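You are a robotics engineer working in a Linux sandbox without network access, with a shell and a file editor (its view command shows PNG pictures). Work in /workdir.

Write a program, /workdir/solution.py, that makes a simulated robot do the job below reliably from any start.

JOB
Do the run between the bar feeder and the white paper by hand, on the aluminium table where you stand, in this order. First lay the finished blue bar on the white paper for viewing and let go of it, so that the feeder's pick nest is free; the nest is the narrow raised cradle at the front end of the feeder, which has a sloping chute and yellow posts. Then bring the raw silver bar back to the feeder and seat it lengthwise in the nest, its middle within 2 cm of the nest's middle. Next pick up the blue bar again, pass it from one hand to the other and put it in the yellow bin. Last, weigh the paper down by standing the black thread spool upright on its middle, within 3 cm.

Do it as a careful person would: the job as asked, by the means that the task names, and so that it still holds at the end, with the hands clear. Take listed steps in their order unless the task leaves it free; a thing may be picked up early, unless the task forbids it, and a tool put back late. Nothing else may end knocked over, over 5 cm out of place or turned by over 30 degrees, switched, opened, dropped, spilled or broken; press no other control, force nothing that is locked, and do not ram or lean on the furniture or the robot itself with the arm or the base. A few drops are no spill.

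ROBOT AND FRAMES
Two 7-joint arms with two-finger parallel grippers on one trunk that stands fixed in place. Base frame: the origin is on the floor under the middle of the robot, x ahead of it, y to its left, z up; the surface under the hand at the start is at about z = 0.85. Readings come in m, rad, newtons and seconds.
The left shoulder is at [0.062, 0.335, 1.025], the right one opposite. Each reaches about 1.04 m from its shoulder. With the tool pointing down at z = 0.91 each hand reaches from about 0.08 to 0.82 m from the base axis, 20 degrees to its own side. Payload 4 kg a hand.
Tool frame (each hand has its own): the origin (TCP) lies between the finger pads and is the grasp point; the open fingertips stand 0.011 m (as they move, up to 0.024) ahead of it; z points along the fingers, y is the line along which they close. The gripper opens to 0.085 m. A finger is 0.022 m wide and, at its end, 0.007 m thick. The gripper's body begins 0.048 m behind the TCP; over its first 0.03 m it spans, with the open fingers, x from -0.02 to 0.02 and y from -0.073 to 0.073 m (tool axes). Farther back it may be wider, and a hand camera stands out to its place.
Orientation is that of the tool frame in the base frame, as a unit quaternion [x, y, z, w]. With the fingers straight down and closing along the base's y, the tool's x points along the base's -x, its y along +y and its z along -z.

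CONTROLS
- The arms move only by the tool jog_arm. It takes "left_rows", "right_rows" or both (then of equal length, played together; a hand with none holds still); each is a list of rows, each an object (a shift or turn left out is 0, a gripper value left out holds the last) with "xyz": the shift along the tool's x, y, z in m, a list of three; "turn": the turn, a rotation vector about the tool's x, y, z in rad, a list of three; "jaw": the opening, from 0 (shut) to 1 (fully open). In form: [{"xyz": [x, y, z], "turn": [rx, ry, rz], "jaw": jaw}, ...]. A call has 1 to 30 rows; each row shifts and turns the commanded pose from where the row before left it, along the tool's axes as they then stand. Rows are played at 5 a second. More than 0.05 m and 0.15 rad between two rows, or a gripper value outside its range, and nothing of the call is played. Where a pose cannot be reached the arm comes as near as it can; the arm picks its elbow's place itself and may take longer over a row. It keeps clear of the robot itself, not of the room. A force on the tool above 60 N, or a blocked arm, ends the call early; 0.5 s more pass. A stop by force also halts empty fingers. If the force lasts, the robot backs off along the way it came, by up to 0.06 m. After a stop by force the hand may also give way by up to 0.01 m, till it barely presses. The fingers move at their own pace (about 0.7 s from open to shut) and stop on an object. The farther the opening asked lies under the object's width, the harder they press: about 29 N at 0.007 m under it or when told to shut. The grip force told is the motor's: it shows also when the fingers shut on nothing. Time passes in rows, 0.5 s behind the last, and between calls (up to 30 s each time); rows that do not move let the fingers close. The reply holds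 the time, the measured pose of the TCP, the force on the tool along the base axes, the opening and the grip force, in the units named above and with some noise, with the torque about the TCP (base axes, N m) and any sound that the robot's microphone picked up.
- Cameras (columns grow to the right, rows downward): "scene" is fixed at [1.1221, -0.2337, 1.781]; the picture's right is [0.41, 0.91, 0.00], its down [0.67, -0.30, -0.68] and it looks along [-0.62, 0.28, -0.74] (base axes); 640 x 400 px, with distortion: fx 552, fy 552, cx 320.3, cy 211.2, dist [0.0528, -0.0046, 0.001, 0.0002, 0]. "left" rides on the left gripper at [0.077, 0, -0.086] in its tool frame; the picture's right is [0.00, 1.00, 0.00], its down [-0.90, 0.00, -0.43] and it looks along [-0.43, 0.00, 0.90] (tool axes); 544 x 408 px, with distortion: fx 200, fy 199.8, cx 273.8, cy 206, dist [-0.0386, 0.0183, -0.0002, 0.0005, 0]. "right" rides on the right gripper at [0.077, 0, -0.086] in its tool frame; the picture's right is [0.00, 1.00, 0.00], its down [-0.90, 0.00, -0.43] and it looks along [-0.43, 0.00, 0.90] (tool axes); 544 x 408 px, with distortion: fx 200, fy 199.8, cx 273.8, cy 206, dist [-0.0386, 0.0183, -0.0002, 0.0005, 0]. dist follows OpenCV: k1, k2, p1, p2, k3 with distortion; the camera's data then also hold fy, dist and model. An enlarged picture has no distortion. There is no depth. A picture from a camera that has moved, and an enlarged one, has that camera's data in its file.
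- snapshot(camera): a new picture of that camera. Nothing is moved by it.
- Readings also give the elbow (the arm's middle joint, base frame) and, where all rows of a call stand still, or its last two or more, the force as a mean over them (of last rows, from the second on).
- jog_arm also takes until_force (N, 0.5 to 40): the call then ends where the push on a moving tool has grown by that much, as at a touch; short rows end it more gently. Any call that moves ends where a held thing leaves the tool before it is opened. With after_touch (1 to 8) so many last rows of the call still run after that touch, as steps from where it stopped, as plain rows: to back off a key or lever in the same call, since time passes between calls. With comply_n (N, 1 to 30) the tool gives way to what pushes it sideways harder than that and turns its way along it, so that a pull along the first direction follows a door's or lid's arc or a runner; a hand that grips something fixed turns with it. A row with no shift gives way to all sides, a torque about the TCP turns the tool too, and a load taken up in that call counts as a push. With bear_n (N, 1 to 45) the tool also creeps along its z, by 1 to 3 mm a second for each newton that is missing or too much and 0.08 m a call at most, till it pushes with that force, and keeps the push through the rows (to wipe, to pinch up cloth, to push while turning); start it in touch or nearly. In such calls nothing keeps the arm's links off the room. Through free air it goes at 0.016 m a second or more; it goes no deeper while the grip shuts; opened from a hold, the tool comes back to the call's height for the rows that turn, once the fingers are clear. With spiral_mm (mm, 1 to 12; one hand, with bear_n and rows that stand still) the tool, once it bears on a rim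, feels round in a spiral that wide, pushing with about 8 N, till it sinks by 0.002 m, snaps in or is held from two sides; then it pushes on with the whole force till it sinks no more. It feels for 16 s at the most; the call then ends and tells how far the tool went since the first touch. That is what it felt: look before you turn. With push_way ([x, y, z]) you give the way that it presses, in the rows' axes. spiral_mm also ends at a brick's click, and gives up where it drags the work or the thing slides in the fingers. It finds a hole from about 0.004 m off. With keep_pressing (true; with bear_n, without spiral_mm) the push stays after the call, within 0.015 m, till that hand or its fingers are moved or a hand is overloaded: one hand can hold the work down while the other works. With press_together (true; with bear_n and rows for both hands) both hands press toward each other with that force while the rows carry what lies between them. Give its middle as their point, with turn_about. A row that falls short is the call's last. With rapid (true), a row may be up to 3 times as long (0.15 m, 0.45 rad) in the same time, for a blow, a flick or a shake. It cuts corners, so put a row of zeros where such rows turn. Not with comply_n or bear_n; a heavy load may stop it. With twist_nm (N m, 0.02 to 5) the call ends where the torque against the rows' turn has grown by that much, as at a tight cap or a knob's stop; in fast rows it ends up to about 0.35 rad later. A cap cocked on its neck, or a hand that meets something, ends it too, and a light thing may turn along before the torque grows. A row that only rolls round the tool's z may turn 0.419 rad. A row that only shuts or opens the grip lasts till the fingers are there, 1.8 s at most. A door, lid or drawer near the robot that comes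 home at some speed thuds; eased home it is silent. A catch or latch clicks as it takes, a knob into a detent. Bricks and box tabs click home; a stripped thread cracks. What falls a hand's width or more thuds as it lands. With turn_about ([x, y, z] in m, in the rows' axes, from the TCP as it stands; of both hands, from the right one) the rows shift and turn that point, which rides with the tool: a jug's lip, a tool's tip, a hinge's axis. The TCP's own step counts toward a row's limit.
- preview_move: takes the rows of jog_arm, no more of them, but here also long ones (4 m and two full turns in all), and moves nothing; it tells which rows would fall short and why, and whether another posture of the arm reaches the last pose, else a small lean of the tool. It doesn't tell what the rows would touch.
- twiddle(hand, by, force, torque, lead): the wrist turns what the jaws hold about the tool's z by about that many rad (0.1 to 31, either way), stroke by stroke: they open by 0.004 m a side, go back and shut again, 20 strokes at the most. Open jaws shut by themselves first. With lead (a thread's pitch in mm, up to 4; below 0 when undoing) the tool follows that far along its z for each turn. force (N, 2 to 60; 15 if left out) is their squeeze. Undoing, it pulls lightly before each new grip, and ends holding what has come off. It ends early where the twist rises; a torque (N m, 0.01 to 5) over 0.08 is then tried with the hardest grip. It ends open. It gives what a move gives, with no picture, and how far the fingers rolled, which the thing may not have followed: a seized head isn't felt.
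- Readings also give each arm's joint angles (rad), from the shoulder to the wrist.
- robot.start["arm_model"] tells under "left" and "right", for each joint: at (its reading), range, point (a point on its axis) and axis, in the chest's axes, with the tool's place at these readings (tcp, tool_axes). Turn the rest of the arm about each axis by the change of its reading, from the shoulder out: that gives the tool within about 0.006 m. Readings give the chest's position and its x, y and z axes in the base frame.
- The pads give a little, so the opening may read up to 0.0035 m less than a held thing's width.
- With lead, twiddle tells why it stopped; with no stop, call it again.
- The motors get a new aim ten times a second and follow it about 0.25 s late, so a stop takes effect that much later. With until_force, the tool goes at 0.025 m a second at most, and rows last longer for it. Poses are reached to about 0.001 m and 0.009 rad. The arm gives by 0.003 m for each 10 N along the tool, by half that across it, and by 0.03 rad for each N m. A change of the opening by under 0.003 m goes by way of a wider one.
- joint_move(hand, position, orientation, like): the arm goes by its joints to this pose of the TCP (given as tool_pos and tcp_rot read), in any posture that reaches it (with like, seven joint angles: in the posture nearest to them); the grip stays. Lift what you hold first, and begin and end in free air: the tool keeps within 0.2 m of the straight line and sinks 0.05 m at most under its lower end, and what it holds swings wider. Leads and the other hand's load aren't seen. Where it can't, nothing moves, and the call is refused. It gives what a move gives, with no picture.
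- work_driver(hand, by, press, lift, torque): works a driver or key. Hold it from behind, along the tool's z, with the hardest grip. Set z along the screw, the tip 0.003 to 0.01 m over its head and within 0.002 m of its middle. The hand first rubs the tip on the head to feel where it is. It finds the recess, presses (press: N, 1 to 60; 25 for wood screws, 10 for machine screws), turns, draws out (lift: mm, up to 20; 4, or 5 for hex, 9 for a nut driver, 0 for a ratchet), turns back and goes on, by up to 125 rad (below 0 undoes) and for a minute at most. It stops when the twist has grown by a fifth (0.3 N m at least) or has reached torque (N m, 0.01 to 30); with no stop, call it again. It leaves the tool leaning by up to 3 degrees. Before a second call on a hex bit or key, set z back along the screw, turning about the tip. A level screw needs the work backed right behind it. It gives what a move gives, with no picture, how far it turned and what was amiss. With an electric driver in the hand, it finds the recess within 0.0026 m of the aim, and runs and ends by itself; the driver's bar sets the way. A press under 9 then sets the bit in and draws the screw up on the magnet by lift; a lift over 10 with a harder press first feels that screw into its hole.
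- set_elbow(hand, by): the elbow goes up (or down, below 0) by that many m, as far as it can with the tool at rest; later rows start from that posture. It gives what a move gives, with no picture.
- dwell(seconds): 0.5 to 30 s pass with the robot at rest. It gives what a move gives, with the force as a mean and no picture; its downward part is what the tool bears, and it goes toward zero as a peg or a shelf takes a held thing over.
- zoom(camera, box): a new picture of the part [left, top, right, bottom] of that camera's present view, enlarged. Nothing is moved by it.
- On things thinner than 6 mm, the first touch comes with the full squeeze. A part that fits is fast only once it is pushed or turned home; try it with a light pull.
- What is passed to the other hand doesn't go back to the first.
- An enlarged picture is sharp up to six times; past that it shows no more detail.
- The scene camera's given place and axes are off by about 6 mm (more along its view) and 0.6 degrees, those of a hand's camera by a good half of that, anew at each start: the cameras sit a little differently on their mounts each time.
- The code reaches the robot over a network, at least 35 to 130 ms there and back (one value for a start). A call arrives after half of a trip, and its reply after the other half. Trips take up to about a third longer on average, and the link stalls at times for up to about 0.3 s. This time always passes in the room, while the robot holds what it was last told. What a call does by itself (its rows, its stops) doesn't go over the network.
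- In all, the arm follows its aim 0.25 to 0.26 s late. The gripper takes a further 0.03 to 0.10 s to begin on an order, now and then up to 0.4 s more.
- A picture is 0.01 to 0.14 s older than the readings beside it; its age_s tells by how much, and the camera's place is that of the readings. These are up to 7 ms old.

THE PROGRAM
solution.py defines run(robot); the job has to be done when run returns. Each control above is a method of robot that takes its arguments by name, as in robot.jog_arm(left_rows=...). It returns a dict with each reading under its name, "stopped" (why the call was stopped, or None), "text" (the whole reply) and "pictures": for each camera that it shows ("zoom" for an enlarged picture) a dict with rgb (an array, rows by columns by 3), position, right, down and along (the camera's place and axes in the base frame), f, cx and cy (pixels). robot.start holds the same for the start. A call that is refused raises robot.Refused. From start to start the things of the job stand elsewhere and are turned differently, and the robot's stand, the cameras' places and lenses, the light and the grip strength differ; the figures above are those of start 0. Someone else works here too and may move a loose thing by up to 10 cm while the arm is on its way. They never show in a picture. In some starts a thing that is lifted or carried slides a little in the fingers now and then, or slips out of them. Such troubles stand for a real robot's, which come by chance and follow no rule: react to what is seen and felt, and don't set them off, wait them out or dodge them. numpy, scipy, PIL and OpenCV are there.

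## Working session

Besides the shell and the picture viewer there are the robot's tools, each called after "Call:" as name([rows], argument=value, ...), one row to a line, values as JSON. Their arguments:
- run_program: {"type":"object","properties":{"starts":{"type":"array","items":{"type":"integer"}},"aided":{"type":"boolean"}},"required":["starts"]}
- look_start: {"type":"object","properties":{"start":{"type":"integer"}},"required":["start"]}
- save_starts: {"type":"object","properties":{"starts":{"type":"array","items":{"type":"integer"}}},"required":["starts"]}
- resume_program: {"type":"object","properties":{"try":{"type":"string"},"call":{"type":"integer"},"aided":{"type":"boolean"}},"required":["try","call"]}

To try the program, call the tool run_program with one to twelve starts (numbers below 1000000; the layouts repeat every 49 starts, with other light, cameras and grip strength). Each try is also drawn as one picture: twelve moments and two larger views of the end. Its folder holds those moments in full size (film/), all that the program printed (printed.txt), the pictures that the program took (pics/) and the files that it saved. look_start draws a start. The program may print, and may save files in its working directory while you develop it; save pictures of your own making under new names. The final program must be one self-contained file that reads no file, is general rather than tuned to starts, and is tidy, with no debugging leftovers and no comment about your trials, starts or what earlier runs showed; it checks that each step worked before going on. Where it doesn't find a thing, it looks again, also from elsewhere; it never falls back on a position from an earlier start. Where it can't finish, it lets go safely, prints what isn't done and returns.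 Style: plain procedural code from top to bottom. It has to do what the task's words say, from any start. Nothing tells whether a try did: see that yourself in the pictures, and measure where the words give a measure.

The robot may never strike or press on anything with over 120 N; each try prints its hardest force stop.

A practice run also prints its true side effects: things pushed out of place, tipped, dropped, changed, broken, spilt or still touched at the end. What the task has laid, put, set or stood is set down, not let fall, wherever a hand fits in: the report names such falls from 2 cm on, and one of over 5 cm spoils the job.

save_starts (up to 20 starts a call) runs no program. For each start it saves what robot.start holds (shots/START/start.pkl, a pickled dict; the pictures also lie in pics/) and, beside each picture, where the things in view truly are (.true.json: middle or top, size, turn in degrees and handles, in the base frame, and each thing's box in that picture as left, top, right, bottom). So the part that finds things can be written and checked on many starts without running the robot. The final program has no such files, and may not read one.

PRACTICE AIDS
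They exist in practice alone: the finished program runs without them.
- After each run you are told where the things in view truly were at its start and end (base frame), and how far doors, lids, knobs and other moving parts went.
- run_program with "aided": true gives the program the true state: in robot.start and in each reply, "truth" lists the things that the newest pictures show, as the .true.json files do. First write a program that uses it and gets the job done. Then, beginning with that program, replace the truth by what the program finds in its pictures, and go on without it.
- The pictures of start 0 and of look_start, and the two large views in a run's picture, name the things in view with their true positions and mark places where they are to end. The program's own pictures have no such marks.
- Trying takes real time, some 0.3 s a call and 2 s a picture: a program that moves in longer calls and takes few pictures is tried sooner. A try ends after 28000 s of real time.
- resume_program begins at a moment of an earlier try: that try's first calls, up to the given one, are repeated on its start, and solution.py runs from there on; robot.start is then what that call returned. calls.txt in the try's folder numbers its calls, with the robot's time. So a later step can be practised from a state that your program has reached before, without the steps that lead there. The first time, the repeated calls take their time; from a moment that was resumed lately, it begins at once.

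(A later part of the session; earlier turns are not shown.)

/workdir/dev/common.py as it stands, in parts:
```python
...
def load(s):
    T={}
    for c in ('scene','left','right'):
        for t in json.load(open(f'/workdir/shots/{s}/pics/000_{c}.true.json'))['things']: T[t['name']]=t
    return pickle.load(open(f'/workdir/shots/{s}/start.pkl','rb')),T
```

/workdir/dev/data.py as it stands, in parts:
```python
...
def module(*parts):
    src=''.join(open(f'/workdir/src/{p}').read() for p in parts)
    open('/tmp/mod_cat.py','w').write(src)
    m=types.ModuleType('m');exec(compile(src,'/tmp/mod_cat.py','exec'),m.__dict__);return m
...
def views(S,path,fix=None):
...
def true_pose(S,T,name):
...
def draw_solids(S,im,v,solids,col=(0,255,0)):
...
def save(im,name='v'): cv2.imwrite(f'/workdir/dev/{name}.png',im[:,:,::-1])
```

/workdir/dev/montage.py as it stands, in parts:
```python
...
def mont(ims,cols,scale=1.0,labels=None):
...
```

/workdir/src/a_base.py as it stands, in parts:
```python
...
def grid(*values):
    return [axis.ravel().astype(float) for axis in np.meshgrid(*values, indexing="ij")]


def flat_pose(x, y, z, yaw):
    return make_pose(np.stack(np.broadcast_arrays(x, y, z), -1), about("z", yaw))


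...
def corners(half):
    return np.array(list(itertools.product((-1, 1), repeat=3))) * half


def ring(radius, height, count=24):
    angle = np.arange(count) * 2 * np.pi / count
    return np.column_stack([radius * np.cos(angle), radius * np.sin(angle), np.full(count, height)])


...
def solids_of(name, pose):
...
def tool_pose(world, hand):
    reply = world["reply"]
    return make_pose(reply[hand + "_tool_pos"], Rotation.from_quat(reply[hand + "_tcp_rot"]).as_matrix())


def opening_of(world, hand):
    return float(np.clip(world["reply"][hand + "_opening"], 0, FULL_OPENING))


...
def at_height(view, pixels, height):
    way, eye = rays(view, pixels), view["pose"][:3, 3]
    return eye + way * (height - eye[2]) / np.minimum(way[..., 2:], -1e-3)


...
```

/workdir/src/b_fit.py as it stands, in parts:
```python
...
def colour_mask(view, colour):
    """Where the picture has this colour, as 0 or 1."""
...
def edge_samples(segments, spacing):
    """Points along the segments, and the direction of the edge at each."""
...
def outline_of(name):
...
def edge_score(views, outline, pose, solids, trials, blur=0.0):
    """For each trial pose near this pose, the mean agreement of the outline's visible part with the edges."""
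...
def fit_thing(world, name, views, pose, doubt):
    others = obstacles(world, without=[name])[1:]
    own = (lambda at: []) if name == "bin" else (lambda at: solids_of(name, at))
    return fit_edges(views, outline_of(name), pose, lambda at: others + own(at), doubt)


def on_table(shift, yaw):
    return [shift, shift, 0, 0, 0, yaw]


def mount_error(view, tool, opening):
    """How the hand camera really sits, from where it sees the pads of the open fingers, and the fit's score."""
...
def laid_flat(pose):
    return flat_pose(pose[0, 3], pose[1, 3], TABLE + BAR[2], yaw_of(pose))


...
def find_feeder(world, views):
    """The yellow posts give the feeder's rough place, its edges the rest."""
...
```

```bash
cd /workdir; cat dev/logger.py; cat dev/data.py; cat dev/t_find.py; cat dev/collect1.py
```

```text
# ---- development logger
import pickle as _pickle, time as _time
_real_run = run
class _Proxy:
    def __init__(s, robot):
        s._r = robot; s.start = robot.start; s.Refused = robot.Refused; s.log = []
        s._add('start', {}, robot.start)
    def _add(s, name, kw, rep):
        r = {k: v for k, v in rep.items() if k not in ('scene', 'left', 'right', 'zoom', 'pictures')}
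        r['pictures'] = {c: dict(p, rgb=cv2.imencode('.png', p['rgb'])[1]) for c, p in rep.get('pictures', {}).items()}
        s.log.append((name, kw, r, _TAG[0]))
    def __getattr__(s, name):
        def call(**kw):
            rep = getattr(s._r, name)(**kw)
            s._add(name, kw, rep)
            if rep.get('stopped'): print('   [call %d %s stopped: %s]' % (len(s.log) - 1, name, rep['stopped']))
            return rep
        return call
_TAG = [None]
def run(robot):
    p = _Proxy(robot); t = _time.time()
    try: _real_run(p)
    finally:
        _pickle.dump(p.log, open('log.pkl', 'wb')); print('real %.0f s cpu %.0f s' % (_time.time() - t, _time.process_time()))
import pickle,cv2,numpy as np,types,sys,glob,importlib.util
sys.path.insert(0,'/workdir/dev')
from montage import mont
def module(*parts):
    src=''.join(open(f'/workdir/src/{p}').read() for p in parts)
    open('/tmp/mod_cat.py','w').write(src)
    m=types.ModuleType('m');exec(compile(src,'/tmp/mod_cat.py','exec'),m.__dict__);return m
def read_log(path):
    L=pickle.load(open(path+'/log.pkl','rb'))
    for n,kw,r,t in L:
        for c,p in r['pictures'].items(): p['rgb']=cv2.imdecode(p['rgb'],1)
    return L
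def views(S,path,fix=None):
    L=read_log(path); w=S.new_world(types.SimpleNamespace(start=L[0][2])); out=[];T={}
    if fix: fix(w)
    for n,kw,r,t in L:
        if 'left_tool_pos' in r: w['reply']=r
        for x in r.get('truth',[]): T[x['name']]=x
        for c,p in r['pictures'].items():
            cam=kw.get('camera',c); v=S.make_view(w,cam,p); v['tag']=t or 'start'; v['truth']=dict(T); v['reply']=w['reply']; out.append(v)
    for v in out:
        for k,x in T.items(): v['truth'].setdefault(k,x)
    return w,out
def true_pose(S,T,name):
    key={'blue bar':'finished anodised bar','raw bar':'raw aluminium bar','black spool':'thread spool','white spool':'part-used thread spool','bin':'done bin','feeder':'bar feeder','paper':'sheet of paper'}[name]
    t=T.get(key)
    if t is None: return None
    c=np.array(t.get('centre',t.get('top')),float)
    if name=='feeder': return S.make_pose(c+[-0.207,-0.095,-0.055])
    if name=='paper':
        k=np.array(t['corners']);d=k[0]-k[3];return S.flat_pose(*c,np.arctan2(d[1],d[0]))
    if name=='bin': return S.flat_pose(c[0],c[1],0.85,np.radians(t['yaw']-90))
    if 'spool' in name: return S.make_pose(c)
    return S.flat_pose(*c,np.radians(t['yaw']+90))
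def draw_solids(S,im,v,solids,col=(0,255,0)):
    import itertools
    for pose,half,r in solids:
        if half.max()>0.4: continue
        C=S.apply(pose,S.corners(half+[r,r,0]))
        for i,j in itertools.combinations(range(8),2):
            if bin(i^j).count('1')==1:
                P=np.linspace(C[i],C[j],40);vis=~S.hidden(v['pose'][:3,3],P,solids)&(((P-v['pose'][:3,3])@v['pose'][:3,2])>0.02)
                uv=S.project(v,P)
                for a in range(39):
                    if vis[a] and vis[a+1] and np.abs(uv[a:a+2]).max()<3000: cv2.line(im,tuple((uv[a]*16).astype(int)),tuple((uv[a+1]*16).astype(int)),col,1,cv2.LINE_AA,4)
    return im
def save(im,name='v'): cv2.imwrite(f'/workdir/dev/{name}.png',im[:,:,::-1])
from data import *
import time
S=module('a_base.py','b_fit.py')
np.set_printoptions(suppress=True,linewidth=200)
def err(P,T,sym=np.pi):
    if P is None: return 'NONE'
    d=(S.yaw_of(P)-S.yaw_of(T)+sym/2)%sym-sym/2
    return '%s %.1f'%(np.round((P-T)[:3,3]*1000,1),np.degrees(d))
which=sys.argv[1].split(',')
for s in (4,10,13,15,16,18,19,24,2,3,12,17):
    w,V=views(S,f'/workdir/runs/006_start{s}')
    T={n:true_pose(S,V[0]['truth'],n) for n in ('feeder','blue bar','raw bar','bin','paper','black spool','white spool')}
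    if s in (2,24): T['blue bar']=S.flat_pose(*T['blue bar'][:3,3],0.)
    for h,tag in (('left','feeder'),('right','bin')):
        v=[v for v in V if v['tag']==tag][0];w['reply']=v['reply'];e,sc=S.mount_error(v,S.tool_pose(w,h),S.opening_of(w,h))
        for v in V:
            if v['camera']==h: v['pose']=v['pose']@e
    W=[v for v in V if v['tag'] in('start','survey')];H=[v for v in W if v['camera']!='scene']
    tg=lambda t:[v for v in V if v['tag']==t]
    t=time.time();o=[]
    if 'feeder' in which:
        P,sc=S.find_feeder(w,W);o+=[err(P,T['feeder'],6.28),round(sc,2)]
    w['things']['feeder']=T['feeder']
    if 'blue' in which:
        pk=S.colour_peaks(W,'blue',0.025,[0.015,0.04,0.065,0.09],2);o+=[np.round((pk[0][0]-T['blue bar'][:3,3])*1000),[round(p[1],1) for p in pk]]
        for vs in (tg('blue'),tg('blue')[:2]):
            P=S.measure_blue_bar(w,vs,S.make_pose(pk[0][0]));o+=['|',err(P,T['blue bar']),np.degrees(np.arcsin(P[2,:2])).round(1) if P is not None else '']
    if 'bin' in which:
        pk=S.colour_peaks(W,'yellow',0.12,[0.06],2);o+=[np.round((pk[0][0]-T['bin'][:3,3])*1000),[round(p[1],1) for p in pk]]
        G=S.make_pose(pk[0][0]-[0,0,.06])
        o+=[err(S.measure_bin(w,H,G),T['bin']),'|',err(S.measure_bin(w,tg('bin'),G),T['bin'])]
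    if 'spool' in which:
        pk=S.colour_peaks(W,'red',0.028,[0.088],4)
        for p,sc in pk:
            G=S.make_pose(p-[0,0,0.043]);n=min(('black spool','white spool'),key=lambda n:np.linalg.norm(T[n][:3,3]-p));P=S.measure_standing_spool(H,G)
            o+=['|',n[0],'%.1f %.2f'%(sc,S.thread_shade(H,G[:3,3])),err(P,T[n])[:-4]]
        o+=['close',err(S.measure_standing_spool(tg('spool'),T['black spool']),T['black spool'])]
    for n in ('bin','black spool','white spool','blue bar'): w['things'][n]=T[n]
    if 'paper' in which:
        pk=S.rectangle_peaks(H,S.PAPER,S.TABLE,S.obstacles(w)[1:],2);o+=[err(pk[0][0],T['paper']),[round(p[1],2) for p in pk]]
        for vs in (H,tg('paper')):
            P,sc=S.fit_thing(w,'paper',vs,pk[0][0],S.on_table(.004,.02));o+=['|',err(P,T['paper']),round(sc,2)]
    if 'raw' in which:
        pk=S.rectangle_peaks(H,S.BAR,S.TABLE+.025,S.obstacles(w)[1:],6);pk=[p for p in pk if p[0][1,3]>-0.4][:3];o+=[err(pk[0][0],T['raw bar']),[round(p[1],2) for p in pk]]
        for vs in (H,tg('raw')[:1],tg('raw')[1:]):
            P,sc=S.fit_thing(w,'raw bar',vs,S.laid_flat(pk[0][0]),S.on_table(.003,.05));o+=['|',err(P,T['raw bar']),round(sc,2)]
    print(s,*o,'t=%.1f'%(time.time()-t))

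def look_pose(hand, point, way, dist, world):
    best=None
    for lean in np.radians(np.arange(0,50,5)):
        out=unit(np.r_[(point-SHOULDER[hand])[:2],0])
        w=unit(np.array(way,float)+out*np.tan(lean))
        x=unit(out-w*(out@w))
        cam=make_pose(point-w*dist,np.column_stack([np.cross(-x,w),-x,w]))
        T=cam@np.linalg.inv(world['mount'][hand])
        if strain(hand,T[None])[0]<0.6: return T
    return T

def run(robot):
    world=new_world(robot); T={}
    def upd(r):
        for t in r.get('truth',[]): T[t['name']]=t
    upd(robot.start)
    def tag(t): _TAG[0]=t
    def snap(c):
        r=robot.snapshot(camera=c); upd(r)
    tag('survey')
    move(world,'right',leaning_pose([0.48,-0.3,1.2],np.radians(25)))
    move(world,'left',leaning_pose([0.48,0.2,1.2],np.radians(25)))
    snap('left'); snap('right')
    move(world,'left',leaning_pose([0.68,0.2,1.2],np.radians(42))); snap('left')
    move(world,'right',leaning_pose([0.68,-0.25,1.2],np.radians(35))); snap('right')
    def look(hand,name,p,way,dist,rad):
        tag(name); P=look_pose(hand,p,way,dist,world)
        cur=tool_pose(world,hand)
        move(world,hand,P); close_view(world,hand,p,rad)
        print(name,np.round(world['reply'][hand+'_joint angles'],2),world['reply'][hand+'_elbow'],np.round((tool_pose(world,hand)-P)[:3,3]*1000,1))
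    b=T.get('yellow parts bin') or T.get('done bin')
    if b:
        p=np.array(b.get('centre',b.get('top'))); p[2]=0.92; look('right','bin',p,[0,0,-1],0.38,0.17)
    move(world,'right',leaning_pose([0.42,-0.33,1.2],np.radians(20)))
    nest=np.array(T['bar feeder']['centre'])+[-0.207,-0.095,-0.055]
    look('left','feeder',nest+[0.05,0.02,0],[0,0,-1],0.27,0.14)
    look('left','feeder',nest+[0.03,0.01,0],[0,0.55,-1],0.25,0.11)
    p=np.array(T['finished anodised bar']['centre'])
    look('left','blue',p,[0,0.5,-1],0.27,0.075)
    look('left','blue',p,[0,-0.1,-1],0.27,0.075)
    look('left','blue',p,[0.6,0,-1],0.27,0.075)
    p=np.array(T['raw aluminium bar']['centre'])
    look('left','raw',p,[0,0,-1],0.27,0.09)
    look('left','raw',p,[0.3,0,-1],0.2,0.075)
    p=np.array(T['thread spool']['centre'])
    look('left','spool',p,[0,0.15,-1],0.29,0.08)
    p=np.array(T['sheet of paper']['centre'])
    look('left','paper',p,[0,-0.2,-1],0.38,0.19)
```

View /workdir/start0/pics/000_scene.png

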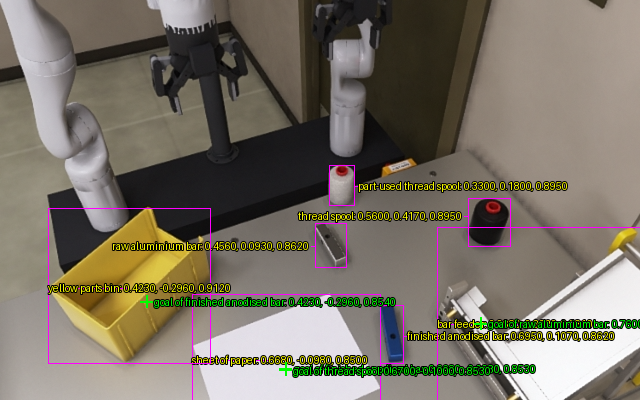

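```bash
cd /workdir; cat dev/common.py dev/montage.py; python3 -c "
import json,glob
f=sorted(glob.glob('shots/3/pics/*.true.json'))[0:];print(f)
print(open(f[-1]).read()[:3500])"; cat runs/006_start3/printed.txt | head -40; ls runs/006_start3
```

```text
import json,pickle,numpy as np
def load(s):
    T={}
    for c in ('scene','left','right'):
        for t in json.load(open(f'/workdir/shots/{s}/pics/000_{c}.true.json'))['things']: T[t['name']]=t
    return pickle.load(open(f'/workdir/shots/{s}/start.pkl','rb')),T
import sys,pickle,cv2,numpy as np
def mont(ims,cols,scale=1.0,labels=None):
    out=[]
    for i,im in enumerate(ims):
        im=cv2.resize(im,None,fx=scale,fy=scale,interpolation=cv2.INTER_AREA if scale<1 else cv2.INTER_CUBIC).copy()
        if labels: cv2.putText(im,str(labels[i]),(4,18),0,0.6,(255,0,255),2)
        out.append(im)
    h=max(i.shape[0] for i in out);w=max(i.shape[1] for i in out)
    out=[np.pad(i,((0,h-i.shape[0]),(0,w-i.shape[1]),(0,0))) for i in out]
    while len(out)%cols: out.append(np.zeros_like(out[0]))
    return np.vstack([np.hstack(out[i:i+cols]) for i in range(0,len(out),cols)])
if __name__=='__main__':
    cam=sys.argv[1];a,b=int(sys.argv[2]),int(sys.argv[3])
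    ims=[pickle.load(open(f'shots/{s}/start.pkl','rb'))['pictures'][cam]['rgb'] for s in range(a,b)]
    cv2.imwrite(sys.argv[4],mont(ims,3,1.0,list(range(a,b)))[:,:,::-1])
['shots/3/pics/000_left.true.json', 'shots/3/pics/000_right.true.json', 'shots/3/pics/000_scene.true.json']
{"time_s": 0.0, "things": [{"name": "finished anodised bar", "centre": [0.859, 0.141, 0.862], "size": [0.025, 0.105, 0.025], "yaw": 77.0, "tilt": 0, "foot_top_z": [0.85, 0.875], "box": [367, 161, 393, 177]}, {"name": "sheet of paper", "centre": [0.818, -0.148, 0.85], "corners": [[0.925, -0.288, 0.85], [0.927, -0.009, 0.85], [0.711, -0.008, 0.85], [0.709, -0.287, 0.85]], "top_z": 0.85, "box": [319, 193, 391, 270]}, {"name": "raw aluminium bar", "centre": [0.619, 0.085, 0.862], "size": [0.025, 0.105, 0.025], "yaw": -90.0, "tilt": 0, "foot_top_z": [0.85, 0.875], "box": [306, 162, 332, 175]}, {"name": "bar feeder", "centre": [1.118, 0.282, 0.981], "size": [0.266, 0.545, 0.262], "yaw": -90.0, "tilt": 0, "foot_top_z": [0.85, 1.112], "box": [377, 77, 533, 192]}, {"name": "done bin", "top": [0.862, -0.489, 0.854], "size": [0.136, 0.221], "yaw": 168.0}, {"name": "thread spool", "centre": [0.589, 0.397, 0.895], "size": [0.071, 0.071, 0.09], "yaw": 10.0, "tilt": 0, "foot_top_z": [0.85, 0.94], "box": [321, 99, 337, 122]}, {"name": "part-used thread spool", "centre": [0.57, 0.162, 0.895], "size": [0.057, 0.057, 0.09], "yaw": -90.0, "tilt": 0, "foot_top_z": [0.85, 0.94], "box": [305, 137, 319, 159]}]}
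bin [-0.13  0.65  0.2   0.67 -0.17  1.2   0.08] [0.3111, -0.3708, 1.3621] [ 2.6 -0.7  6.4]
feeder [ 0.08  0.88 -0.14  0.66  0.13  0.91 -0.04] [0.3844, 0.3068, 1.2904] [ 0.1  5.5 -1.4]
feeder [ 0.48  0.92  0.2   0.74  0.49  0.91 -0.26] [0.3594, 0.1789, 1.2793] [-2.4 -2.   0.9]
blue [ 0.56  0.96  0.15  0.66  0.43  1.15 -0.25] [0.3569, 0.1497, 1.2642] [0.2 0.2 0.5]
blue [ 0.12  0.93 -0.18  0.6   0.03  1.16  0.02] [0.3918, 0.2965, 1.2773] [ 1.6 -0.1 -0.6]
blue [ 0.56  0.6   0.37  1.76  0.17 -0.15 -0.23] [0.2681, 0.2054, 1.3717] [-0.1  1.2  0.6]
raw [ 0.35  0.38 -0.09  1.57  0.05  0.76 -0.03] [0.2046, 0.2823, 1.4164] [-0.5 -0.8  1.6]
raw [ 0.82  0.39  0.4   2.09  0.34 -0.04 -0.38] [0.1771, 0.2116, 1.4121] [ 1.4 -1.6  0.8]
spool [ 0.29  0.16  0.27  1.72  0.21  0.85 -0.22] [0.1285, 0.3158, 1.4415] [-1.3 -1.4  0. ]
paper [ 0.4   0.88 -0.09  0.51 -0.16  1.13  0.1 ] [0.3632, 0.2098, 1.2921] [ 0.3  4.3 -2.3]
real 110 s cpu 1 s
calls.txt
film
film.png
log.pkl
pics
printed.txt
solution.py
```

```bash
cd /workdir/dev; cat > t_raw.py <<'E'
from data import *
S=module('a_base.py','b_fit.py')
ims=[]
for s in (19,3,12,17,4,10):
    w,V=views(S,f'/workdir/runs/006_start{s}')
    for h,tag in (('left','feeder'),):
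        v=[v for v in V if v['tag']==tag][0];w['reply']=v['reply'];e,sc=S.mount_error(v,S.tool_pose(w,h),S.opening_of(w,h))
        for v in V:
            if v['camera']==h: v['pose']=v['pose']@e
    for v in [v for v in V if v['tag']=='raw'][:1]:
        T=true_pose(S,v['truth'],'raw bar')
        im=v['rgb'].copy()
        ims.append(im)
save(mont(ims,3,1.0))
E
python3 t_raw.py
```

```text
(no output)
```

View /workdir/dev/v.png

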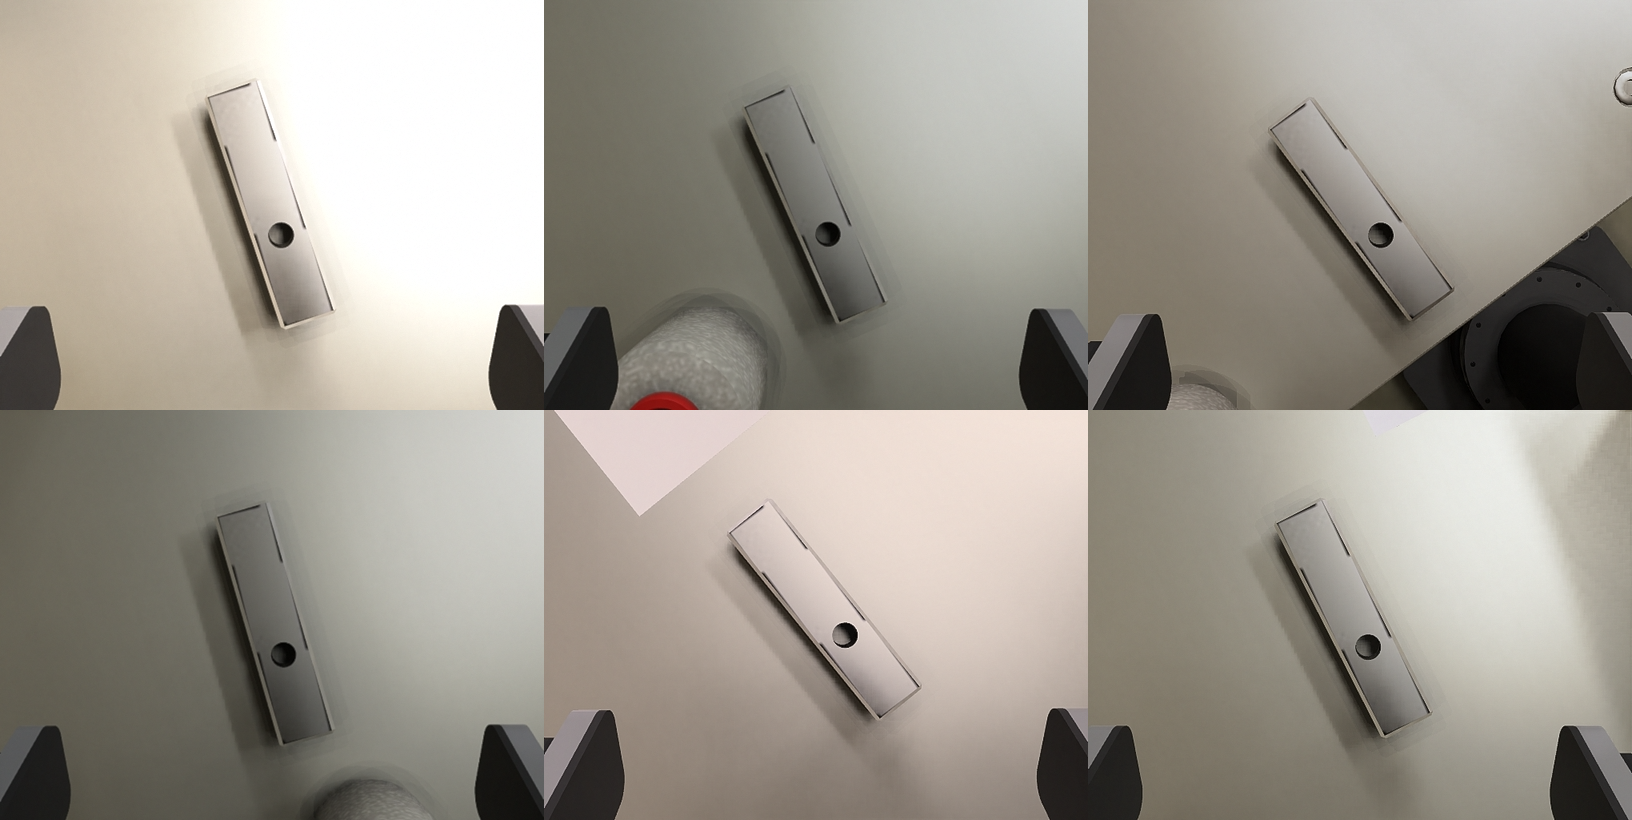

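```bash
cd /workdir/dev; cat > t_raw.py <<'E'
from data import *
import time
S=module('a_base.py','b_fit.py')
np.set_printoptions(suppress=True,linewidth=200,precision=2)
MM=S.MM
def outline(kind):
    BAR=S.BAR
    face = S.corners(BAR - 1.4 * MM)[[1, 3, 7, 5]] + 1.4 * MM * S.UP
    top = S.corners(BAR*[1,1,0])[[0,2,6,4]]+11.1*MM*S.UP
    rings=[S.ring(5.5 * MM, BAR[2], 16) + [x * MM, 0, 0] for x in (-15, 15)]
    loops={'face':[face]+rings,'both':[face,top]+rings+rings,'top':[top]+rings}[kind]
    return S.edge_samples([edge for loop in loops for edge in zip(loop, np.roll(loop, 1, 0))], 4 * MM)
for s in (4,10,13,15,16,18,19,24,2,3,12,17):
    w,V=views(S,f'/workdir/runs/006_start{s}')
    for h,tag in (('left','feeder'),):
        v=[v for v in V if v['tag']==tag][0];w['reply']=v['reply'];e,sc=S.mount_error(v,S.tool_pose(w,h),S.opening_of(w,h))
        for v in V:
            if v['camera']==h: v['pose']=v['pose']@e
    for v in [v for v in V if v['tag']=='raw']:
        T=true_pose(S,v['truth'],'raw bar');T=S.laid_flat(T)
        x,y,a=S.grid(np.arange(-8,8.1,1)*MM,np.arange(-8,8.1,.5)*MM,np.radians(np.arange(-4,4.1,1)))
        tr=T@S.flat_pose(x,y,0,a)
        o=[]
        for k in ('old','face','top','both'):
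            ol=S.outline_of('raw bar') if k=='old' else outline(k)
            sc=S.edge_score([v],ol,T,S.solids_of('raw bar',T),tr)
            i=np.argmax(sc);far=np.abs(y-y[i])>2.6*MM
            o.append('%s %4.1f %4.1f %2.0f  %.2f/%.2f'%(k,x[i]*1e3,y[i]*1e3,np.degrees(a[i]),sc[i],sc[far].max()))
        print(s,' | '.join(o))
E
python3 t_raw.py
```

```text
4 old  1.0 -1.0  0  0.44/0.30 | face  1.0 -1.5 -2  0.40/0.32 | top  1.0 -1.0  0  0.53/0.27 | both  1.0 -1.0  0  0.43/0.26
4 old  0.0 -0.5  0  0.47/0.33 | face  1.0 -0.5  0  0.39/0.29 | top  1.0 -0.5  0  0.50/0.27 | both  1.0 -0.5  0  0.44/0.23
10 old  1.0  0.0  0  0.45/0.36 | face  0.0  1.5  0  0.41/0.37 | top  1.0  0.0  0  0.47/0.29 | both  1.0  0.0  0  0.43/0.31
10 old  0.0  0.0  0  0.43/0.34 | face  1.0  0.0  0  0.41/0.32 | top  1.0  0.0  0  0.41/0.29 | both  1.0  0.0  0  0.41/0.25
13 old -1.0  0.5  0  0.45/0.38 | face -1.0  2.0  0  0.44/0.39 | top  0.0  0.5  0  0.51/0.30 | both -1.0  0.5  0  0.40/0.33
13 old -2.0  0.5  0  0.42/0.33 | face -2.0 -0.5  0  0.44/0.31 | top  0.0  0.5  0  0.56/0.27 | both  0.0  0.5  0  0.49/0.22
15 old -1.0  0.0  0  0.45/0.35 | face -1.0  1.0  0  0.43/0.41 | top  0.0  0.0  0  0.56/0.33 | both  0.0  0.0  0  0.43/0.31
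15 old -1.0  0.5  0  0.54/0.46 | face -1.0 -1.0  0  0.39/0.33 | top  0.0  0.0  0  0.52/0.29 | both  0.0  0.0  0  0.43/0.28
16 old  0.0  0.5  0  0.41/0.39 | face  0.0  1.5  0  0.44/0.38 | top  1.0  0.5  0  0.46/0.33 | both  1.0  0.5  0  0.40/0.34
16 old -1.0  0.0  0  0.40/0.35 | face -1.0 -1.0  0  0.41/0.33 | top  1.0  0.0  0  0.48/0.26 | both  1.0  0.0  0  0.42/0.24
18 old  0.0  2.0  0  0.43/0.37 | face -1.0  3.0  0  0.44/0.41 | top  0.0  2.0  0  0.52/0.32 | both  0.0  2.0  0  0.42/0.33
18 old  0.0  1.5  0  0.48/0.36 | face  0.0  0.5 -2  0.39/0.33 | top  0.0  1.5  0  0.48/0.32 | both  0.0  1.5  0  0.41/0.27
19 old  1.0  5.0  0  0.44/0.43 | face  1.0  0.0  0  0.44/0.42 | top  2.0  0.0  0  0.39/0.39 | both  1.0  0.0  0  0.40/0.39
19 old  1.0  0.0  0  0.50/0.37 | face  1.0  0.0  0  0.41/0.32 | top  2.0  0.0  0  0.44/0.28 | both  2.0  0.0  0  0.41/0.21
24 old  0.0 -0.5  0  0.47/0.33 | face  0.0  0.0  1  0.42/0.35 | top  0.0 -0.5  0  0.53/0.32 | both  0.0 -0.5  0  0.45/0.29
24 old  0.0 -0.5  0  0.51/0.35 | face  0.0 -1.0 -2  0.41/0.31 | top  1.0 -0.5  0  0.53/0.31 | both  0.0 -0.5  0  0.45/0.25
2 old  1.0 -1.0  0  0.50/0.35 | face  1.0 -2.0  0  0.47/0.35 | top  2.0 -1.0  0  0.56/0.33 | both  1.0 -1.0  0  0.44/0.29
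2 old  0.0 -1.0  0  0.49/0.24 | face  1.0 -1.0  0  0.47/0.24 | top  1.0 -1.0  0  0.55/0.23 | both  1.0 -1.0  0  0.51/0.19
3 old  0.0  0.0  0  0.37/0.37 | face  1.0  1.0  1  0.39/0.36 | top  1.0  0.5  0  0.39/0.31 | both  1.0  0.5  0  0.37/0.32
3 old -1.0 -0.5  0  0.49/0.29 | face  1.0 -0.5  0  0.42/0.31 | top  1.0  0.0  0  0.41/0.25 | both  1.0  0.0  0  0.41/0.24
12 old  2.0 -0.5  0  0.42/0.39 | face  2.0 -1.0 -2  0.41/0.37 | top  2.0 -0.5  0  0.48/0.32 | both  2.0 -0.5  0  0.42/0.33
12 old  1.0 -0.5  0  0.45/0.39 | face  0.0 -1.5  0  0.41/0.31 | top  2.0  0.0  0  0.49/0.28 | both  2.0 -0.5  0  0.41/0.24
17 old  0.0  0.0  0  0.46/0.35 | face  1.0  0.0  0  0.45/0.35 | top  1.0  0.0  0  0.45/0.33 | both  1.0  0.0  0  0.45/0.32
17 old  0.0  0.0  0  0.52/0.40 | face  1.0  0.0  0  0.47/0.30 | top  1.0  0.0  0  0.48/0.29 | both  1.0  0.0  0  0.47/0.25
```

```bash
cd /workdir/dev; python3 - <<'E'
from common import *
from montage import mont
import cv2
st,T=load(3)
for j in st['arm_model']['left']['joints'] if 'joints' in st['arm_model']['left'] else st['arm_model']['left']: print(j)
print(st['arm_model']['left'].keys())
from data import *
S=module('a_base.py','b_fit.py')
ims=[]
for s in (3,4,18):
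    w,V=views(S,f'/workdir/runs/006_start{s}')
    print(s,true_pose(S,V[0]['truth'],'feeder')[:3,3],true_pose(S,V[0]['truth'],'bin')[:3,3])
    ims+=[v['rgb'] for v in V if v['camera']=='right' and v['tag'] in('survey','bin')]
save(mont(ims,3,1.0))
E
```

```text
at
range
point
axis
slides
tcp
tool_axes
dict_keys(['at', 'range', 'point', 'axis', 'slides', 'tcp', 'tool_axes'])
3 [0.911 0.187 0.926] [ 0.862 -0.489  0.85 ]
4 [0.761 0.237 0.926] [ 0.432 -0.513  0.85 ]
18 [0.761 0.237 0.926] [ 0.63 -0.44  0.85]
```

View /workdir/dev/v.png

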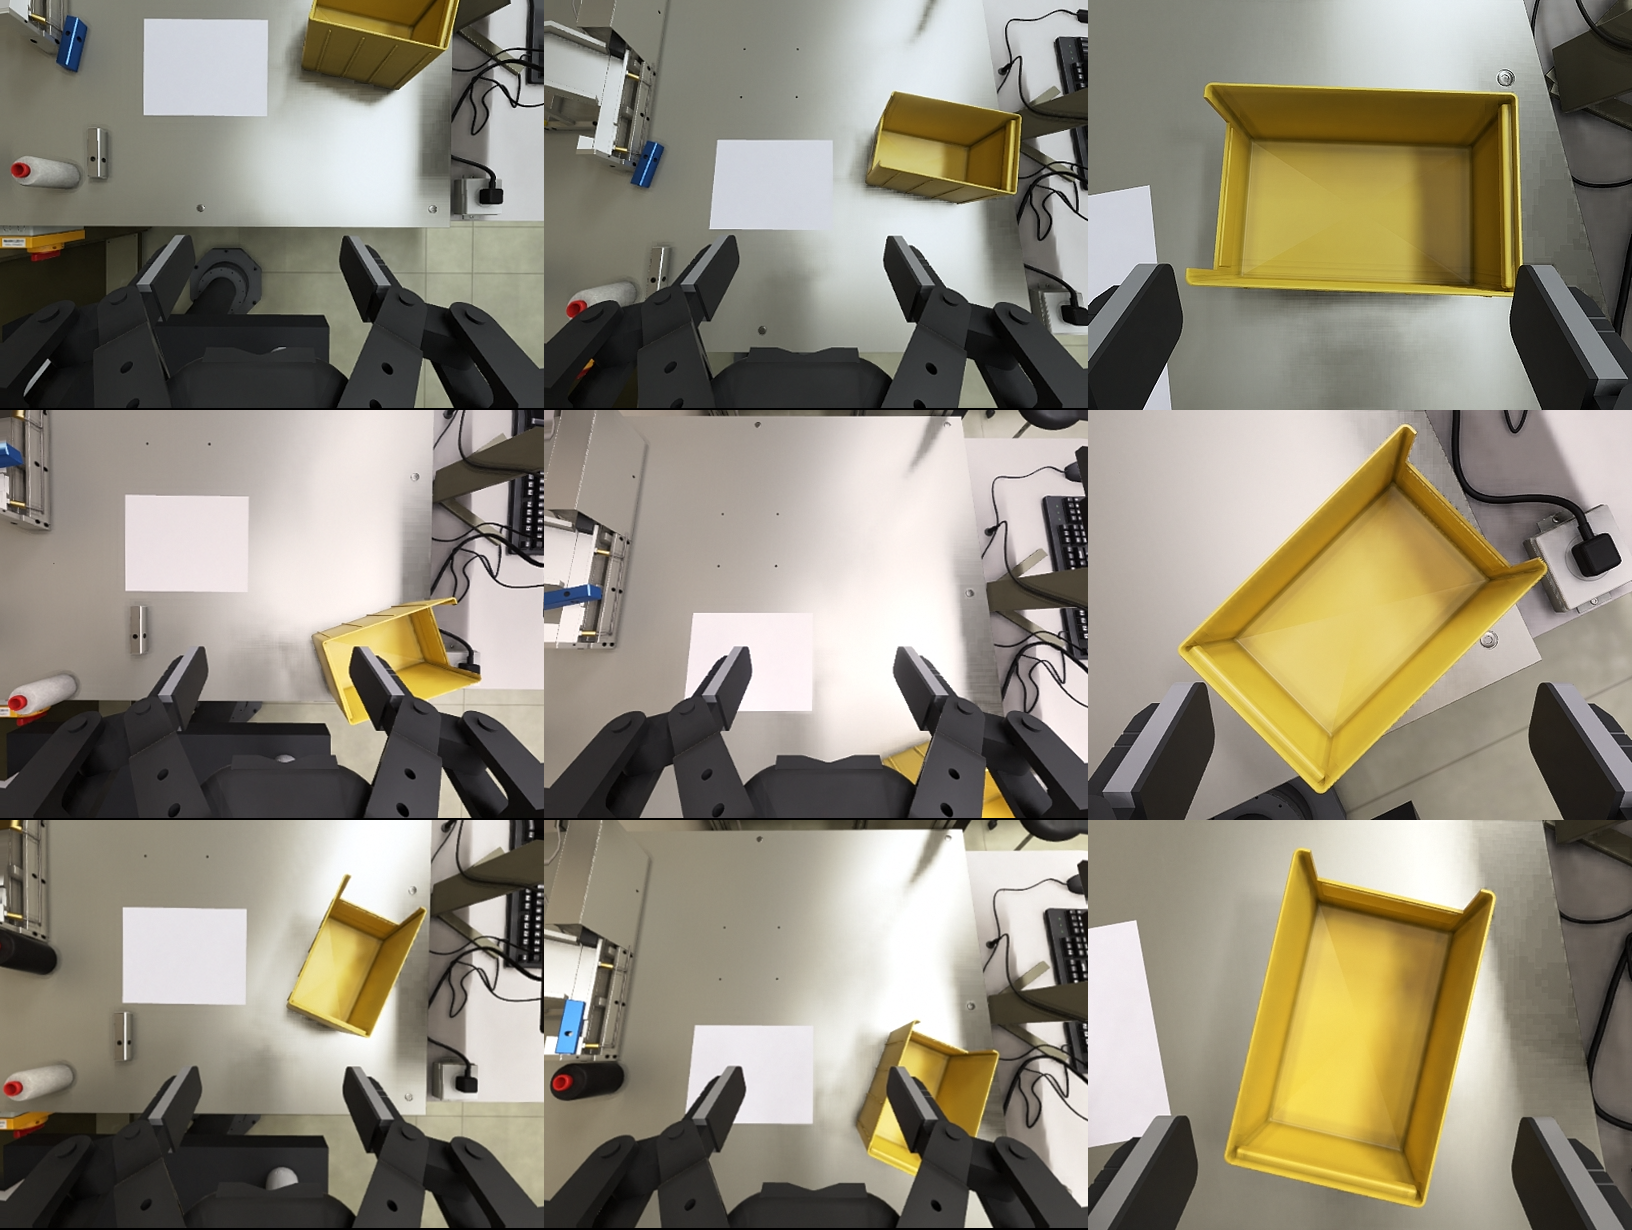

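```bash
cd /workdir/dev; python3 - <<'E'
from common import *
np.set_printoptions(suppress=True,precision=3,linewidth=200)
st,T=load(3)
for h in ('left','right'):
  for k,v in st['arm_model'][h].items(): print(h,k,np.array(v).tolist())
from data import *
S=module('a_base.py','b_fit.py')
w,V=views(S,'/workdir/runs/006_start3')
v=[v for v in V if v['camera']=='right' and v['tag']=='survey'][0]
for p in ((450,226),(447,10),(100,225),(60,228)): print(S.at_height(v,p,0.85)-[.911,.187,0])
E
```

```text
left at [0.3365, 0.14591, -0.32812, 1.10043, 0.05253, 1.90101, 2.49704]
left range [[-3.05433, 3.05433], [-2.19911, 2.19911], [-3.05433, 3.05433], [0.03491, 2.53073], [-3.05433, 3.05433], [-2.04204, 2.04204], [-3.05433, 3.05433]]
left point [[0.06, 0.33, -0.1284], [0.0618, 0.3351, 0.0], [0.0928, 0.331, 0.2081], [0.1177, 0.3159, 0.4166], [0.2713, 0.1923, 0.4848], [0.3512, 0.132, 0.5192], [0.3516, 0.132, 0.3518]]
left axis [[0.0, 0.0, -1.0], [0.3302, 0.9439, 0.0], [0.1373, -0.048, 0.9894], [0.6135, 0.7883, -0.0469], [0.7555, -0.5686, 0.3256], [0.6006, 0.7996, 0.0027], [0.0029, 0.0013, -1.0]]
left slides [False, False, False, False, False, False, False]
left tcp [0.352, 0.1322, 0.2097]
left tool_axes [[-1.0, -0.0003, -0.0029], [-0.0003, 1.0, 0.0013], [0.0029, 0.0013, -1.0]]
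right at [0.5236, 0.11275, -0.06091, 1.13097, 0.00733, 1.89805, 2.55953]
right range [[-3.05433, 3.05433], [-2.19911, 2.19911], [-3.05433, 3.05433], [0.03491, 2.53073], [-3.05433, 3.05433], [-2.04204, 2.04204], [-3.05433, 3.05433]]
right point [[0.06, -0.33, -0.1284], [0.0627, -0.3347, 0.0], [0.0864, -0.3283, 0.209], [0.1034, -0.3112, 0.4181], [0.2647, -0.1974, 0.4852], [0.3485, -0.1421, 0.5192], [0.3484, -0.142, 0.3518]]
right axis [[0.0, 0.0, 1.0], [-0.5, 0.866, 0.0], [-0.0975, -0.0563, -0.9936], [-0.5515, 0.8341, 0.0069], [-0.7911, -0.5204, -0.3215], [-0.5496, 0.8354, 0.0], [-0.0001, 0.0, 1.0]]
right slides [False, False, False, False, False, False, False]
right tcp [0.3484, -0.142, 0.2097]
right tool_axes [[-1.0, 0.0002, -0.0001], [0.0002, 1.0, 0.0], [0.0001, 0.0, -1.0]]
[-0.448 -0.893  0.85 ]
[ 0.046 -0.883  0.85 ]
[-0.446 -0.089  0.85 ]
[-0.452  0.003  0.85 ]
```

```bash
cd /workdir/dev; cat > t_f15.py <<'E'
from data import *
S=module('a_base.py','b_fit.py')
np.set_printoptions(suppress=True,linewidth=200,precision=3)
w,V=views(S,'/workdir/runs/006_start15')
W=[v for v in V if v['tag'] in('start','survey')]
T=true_pose(S,V[0]['truth'],'feeder');print(T[:3,3])
ims=[]
for v in W:
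    if v['camera']=='right':continue
    im=v['rgb'].copy();im[S.colour_mask(v,'yellow')>0]=(255,0,255)
    ims.append(draw_solids(S,im,v,S.solids_of('feeder',T)))
save(mont(ims,2,1.2))
print(S.find_feeder(w,W))
print(S.fit_thing(w,'feeder',[v for v in W if v['camera']!='scene'],T,S.on_table(.008,.03)))
E
python3 t_f15.py
```

```text
[0.661 0.437 0.926]
(None, np.float64(0.050832506402614185))
(array([[ 1.   , -0.005,  0.   ,  0.659],
       [ 0.005,  1.   ,  0.   ,  0.436],
       [ 0.   ,  0.   ,  1.   ,  0.926],
       [ 0.   ,  0.   ,  0.   ,  1.   ]]), np.float64(0.38384817546286626))
```

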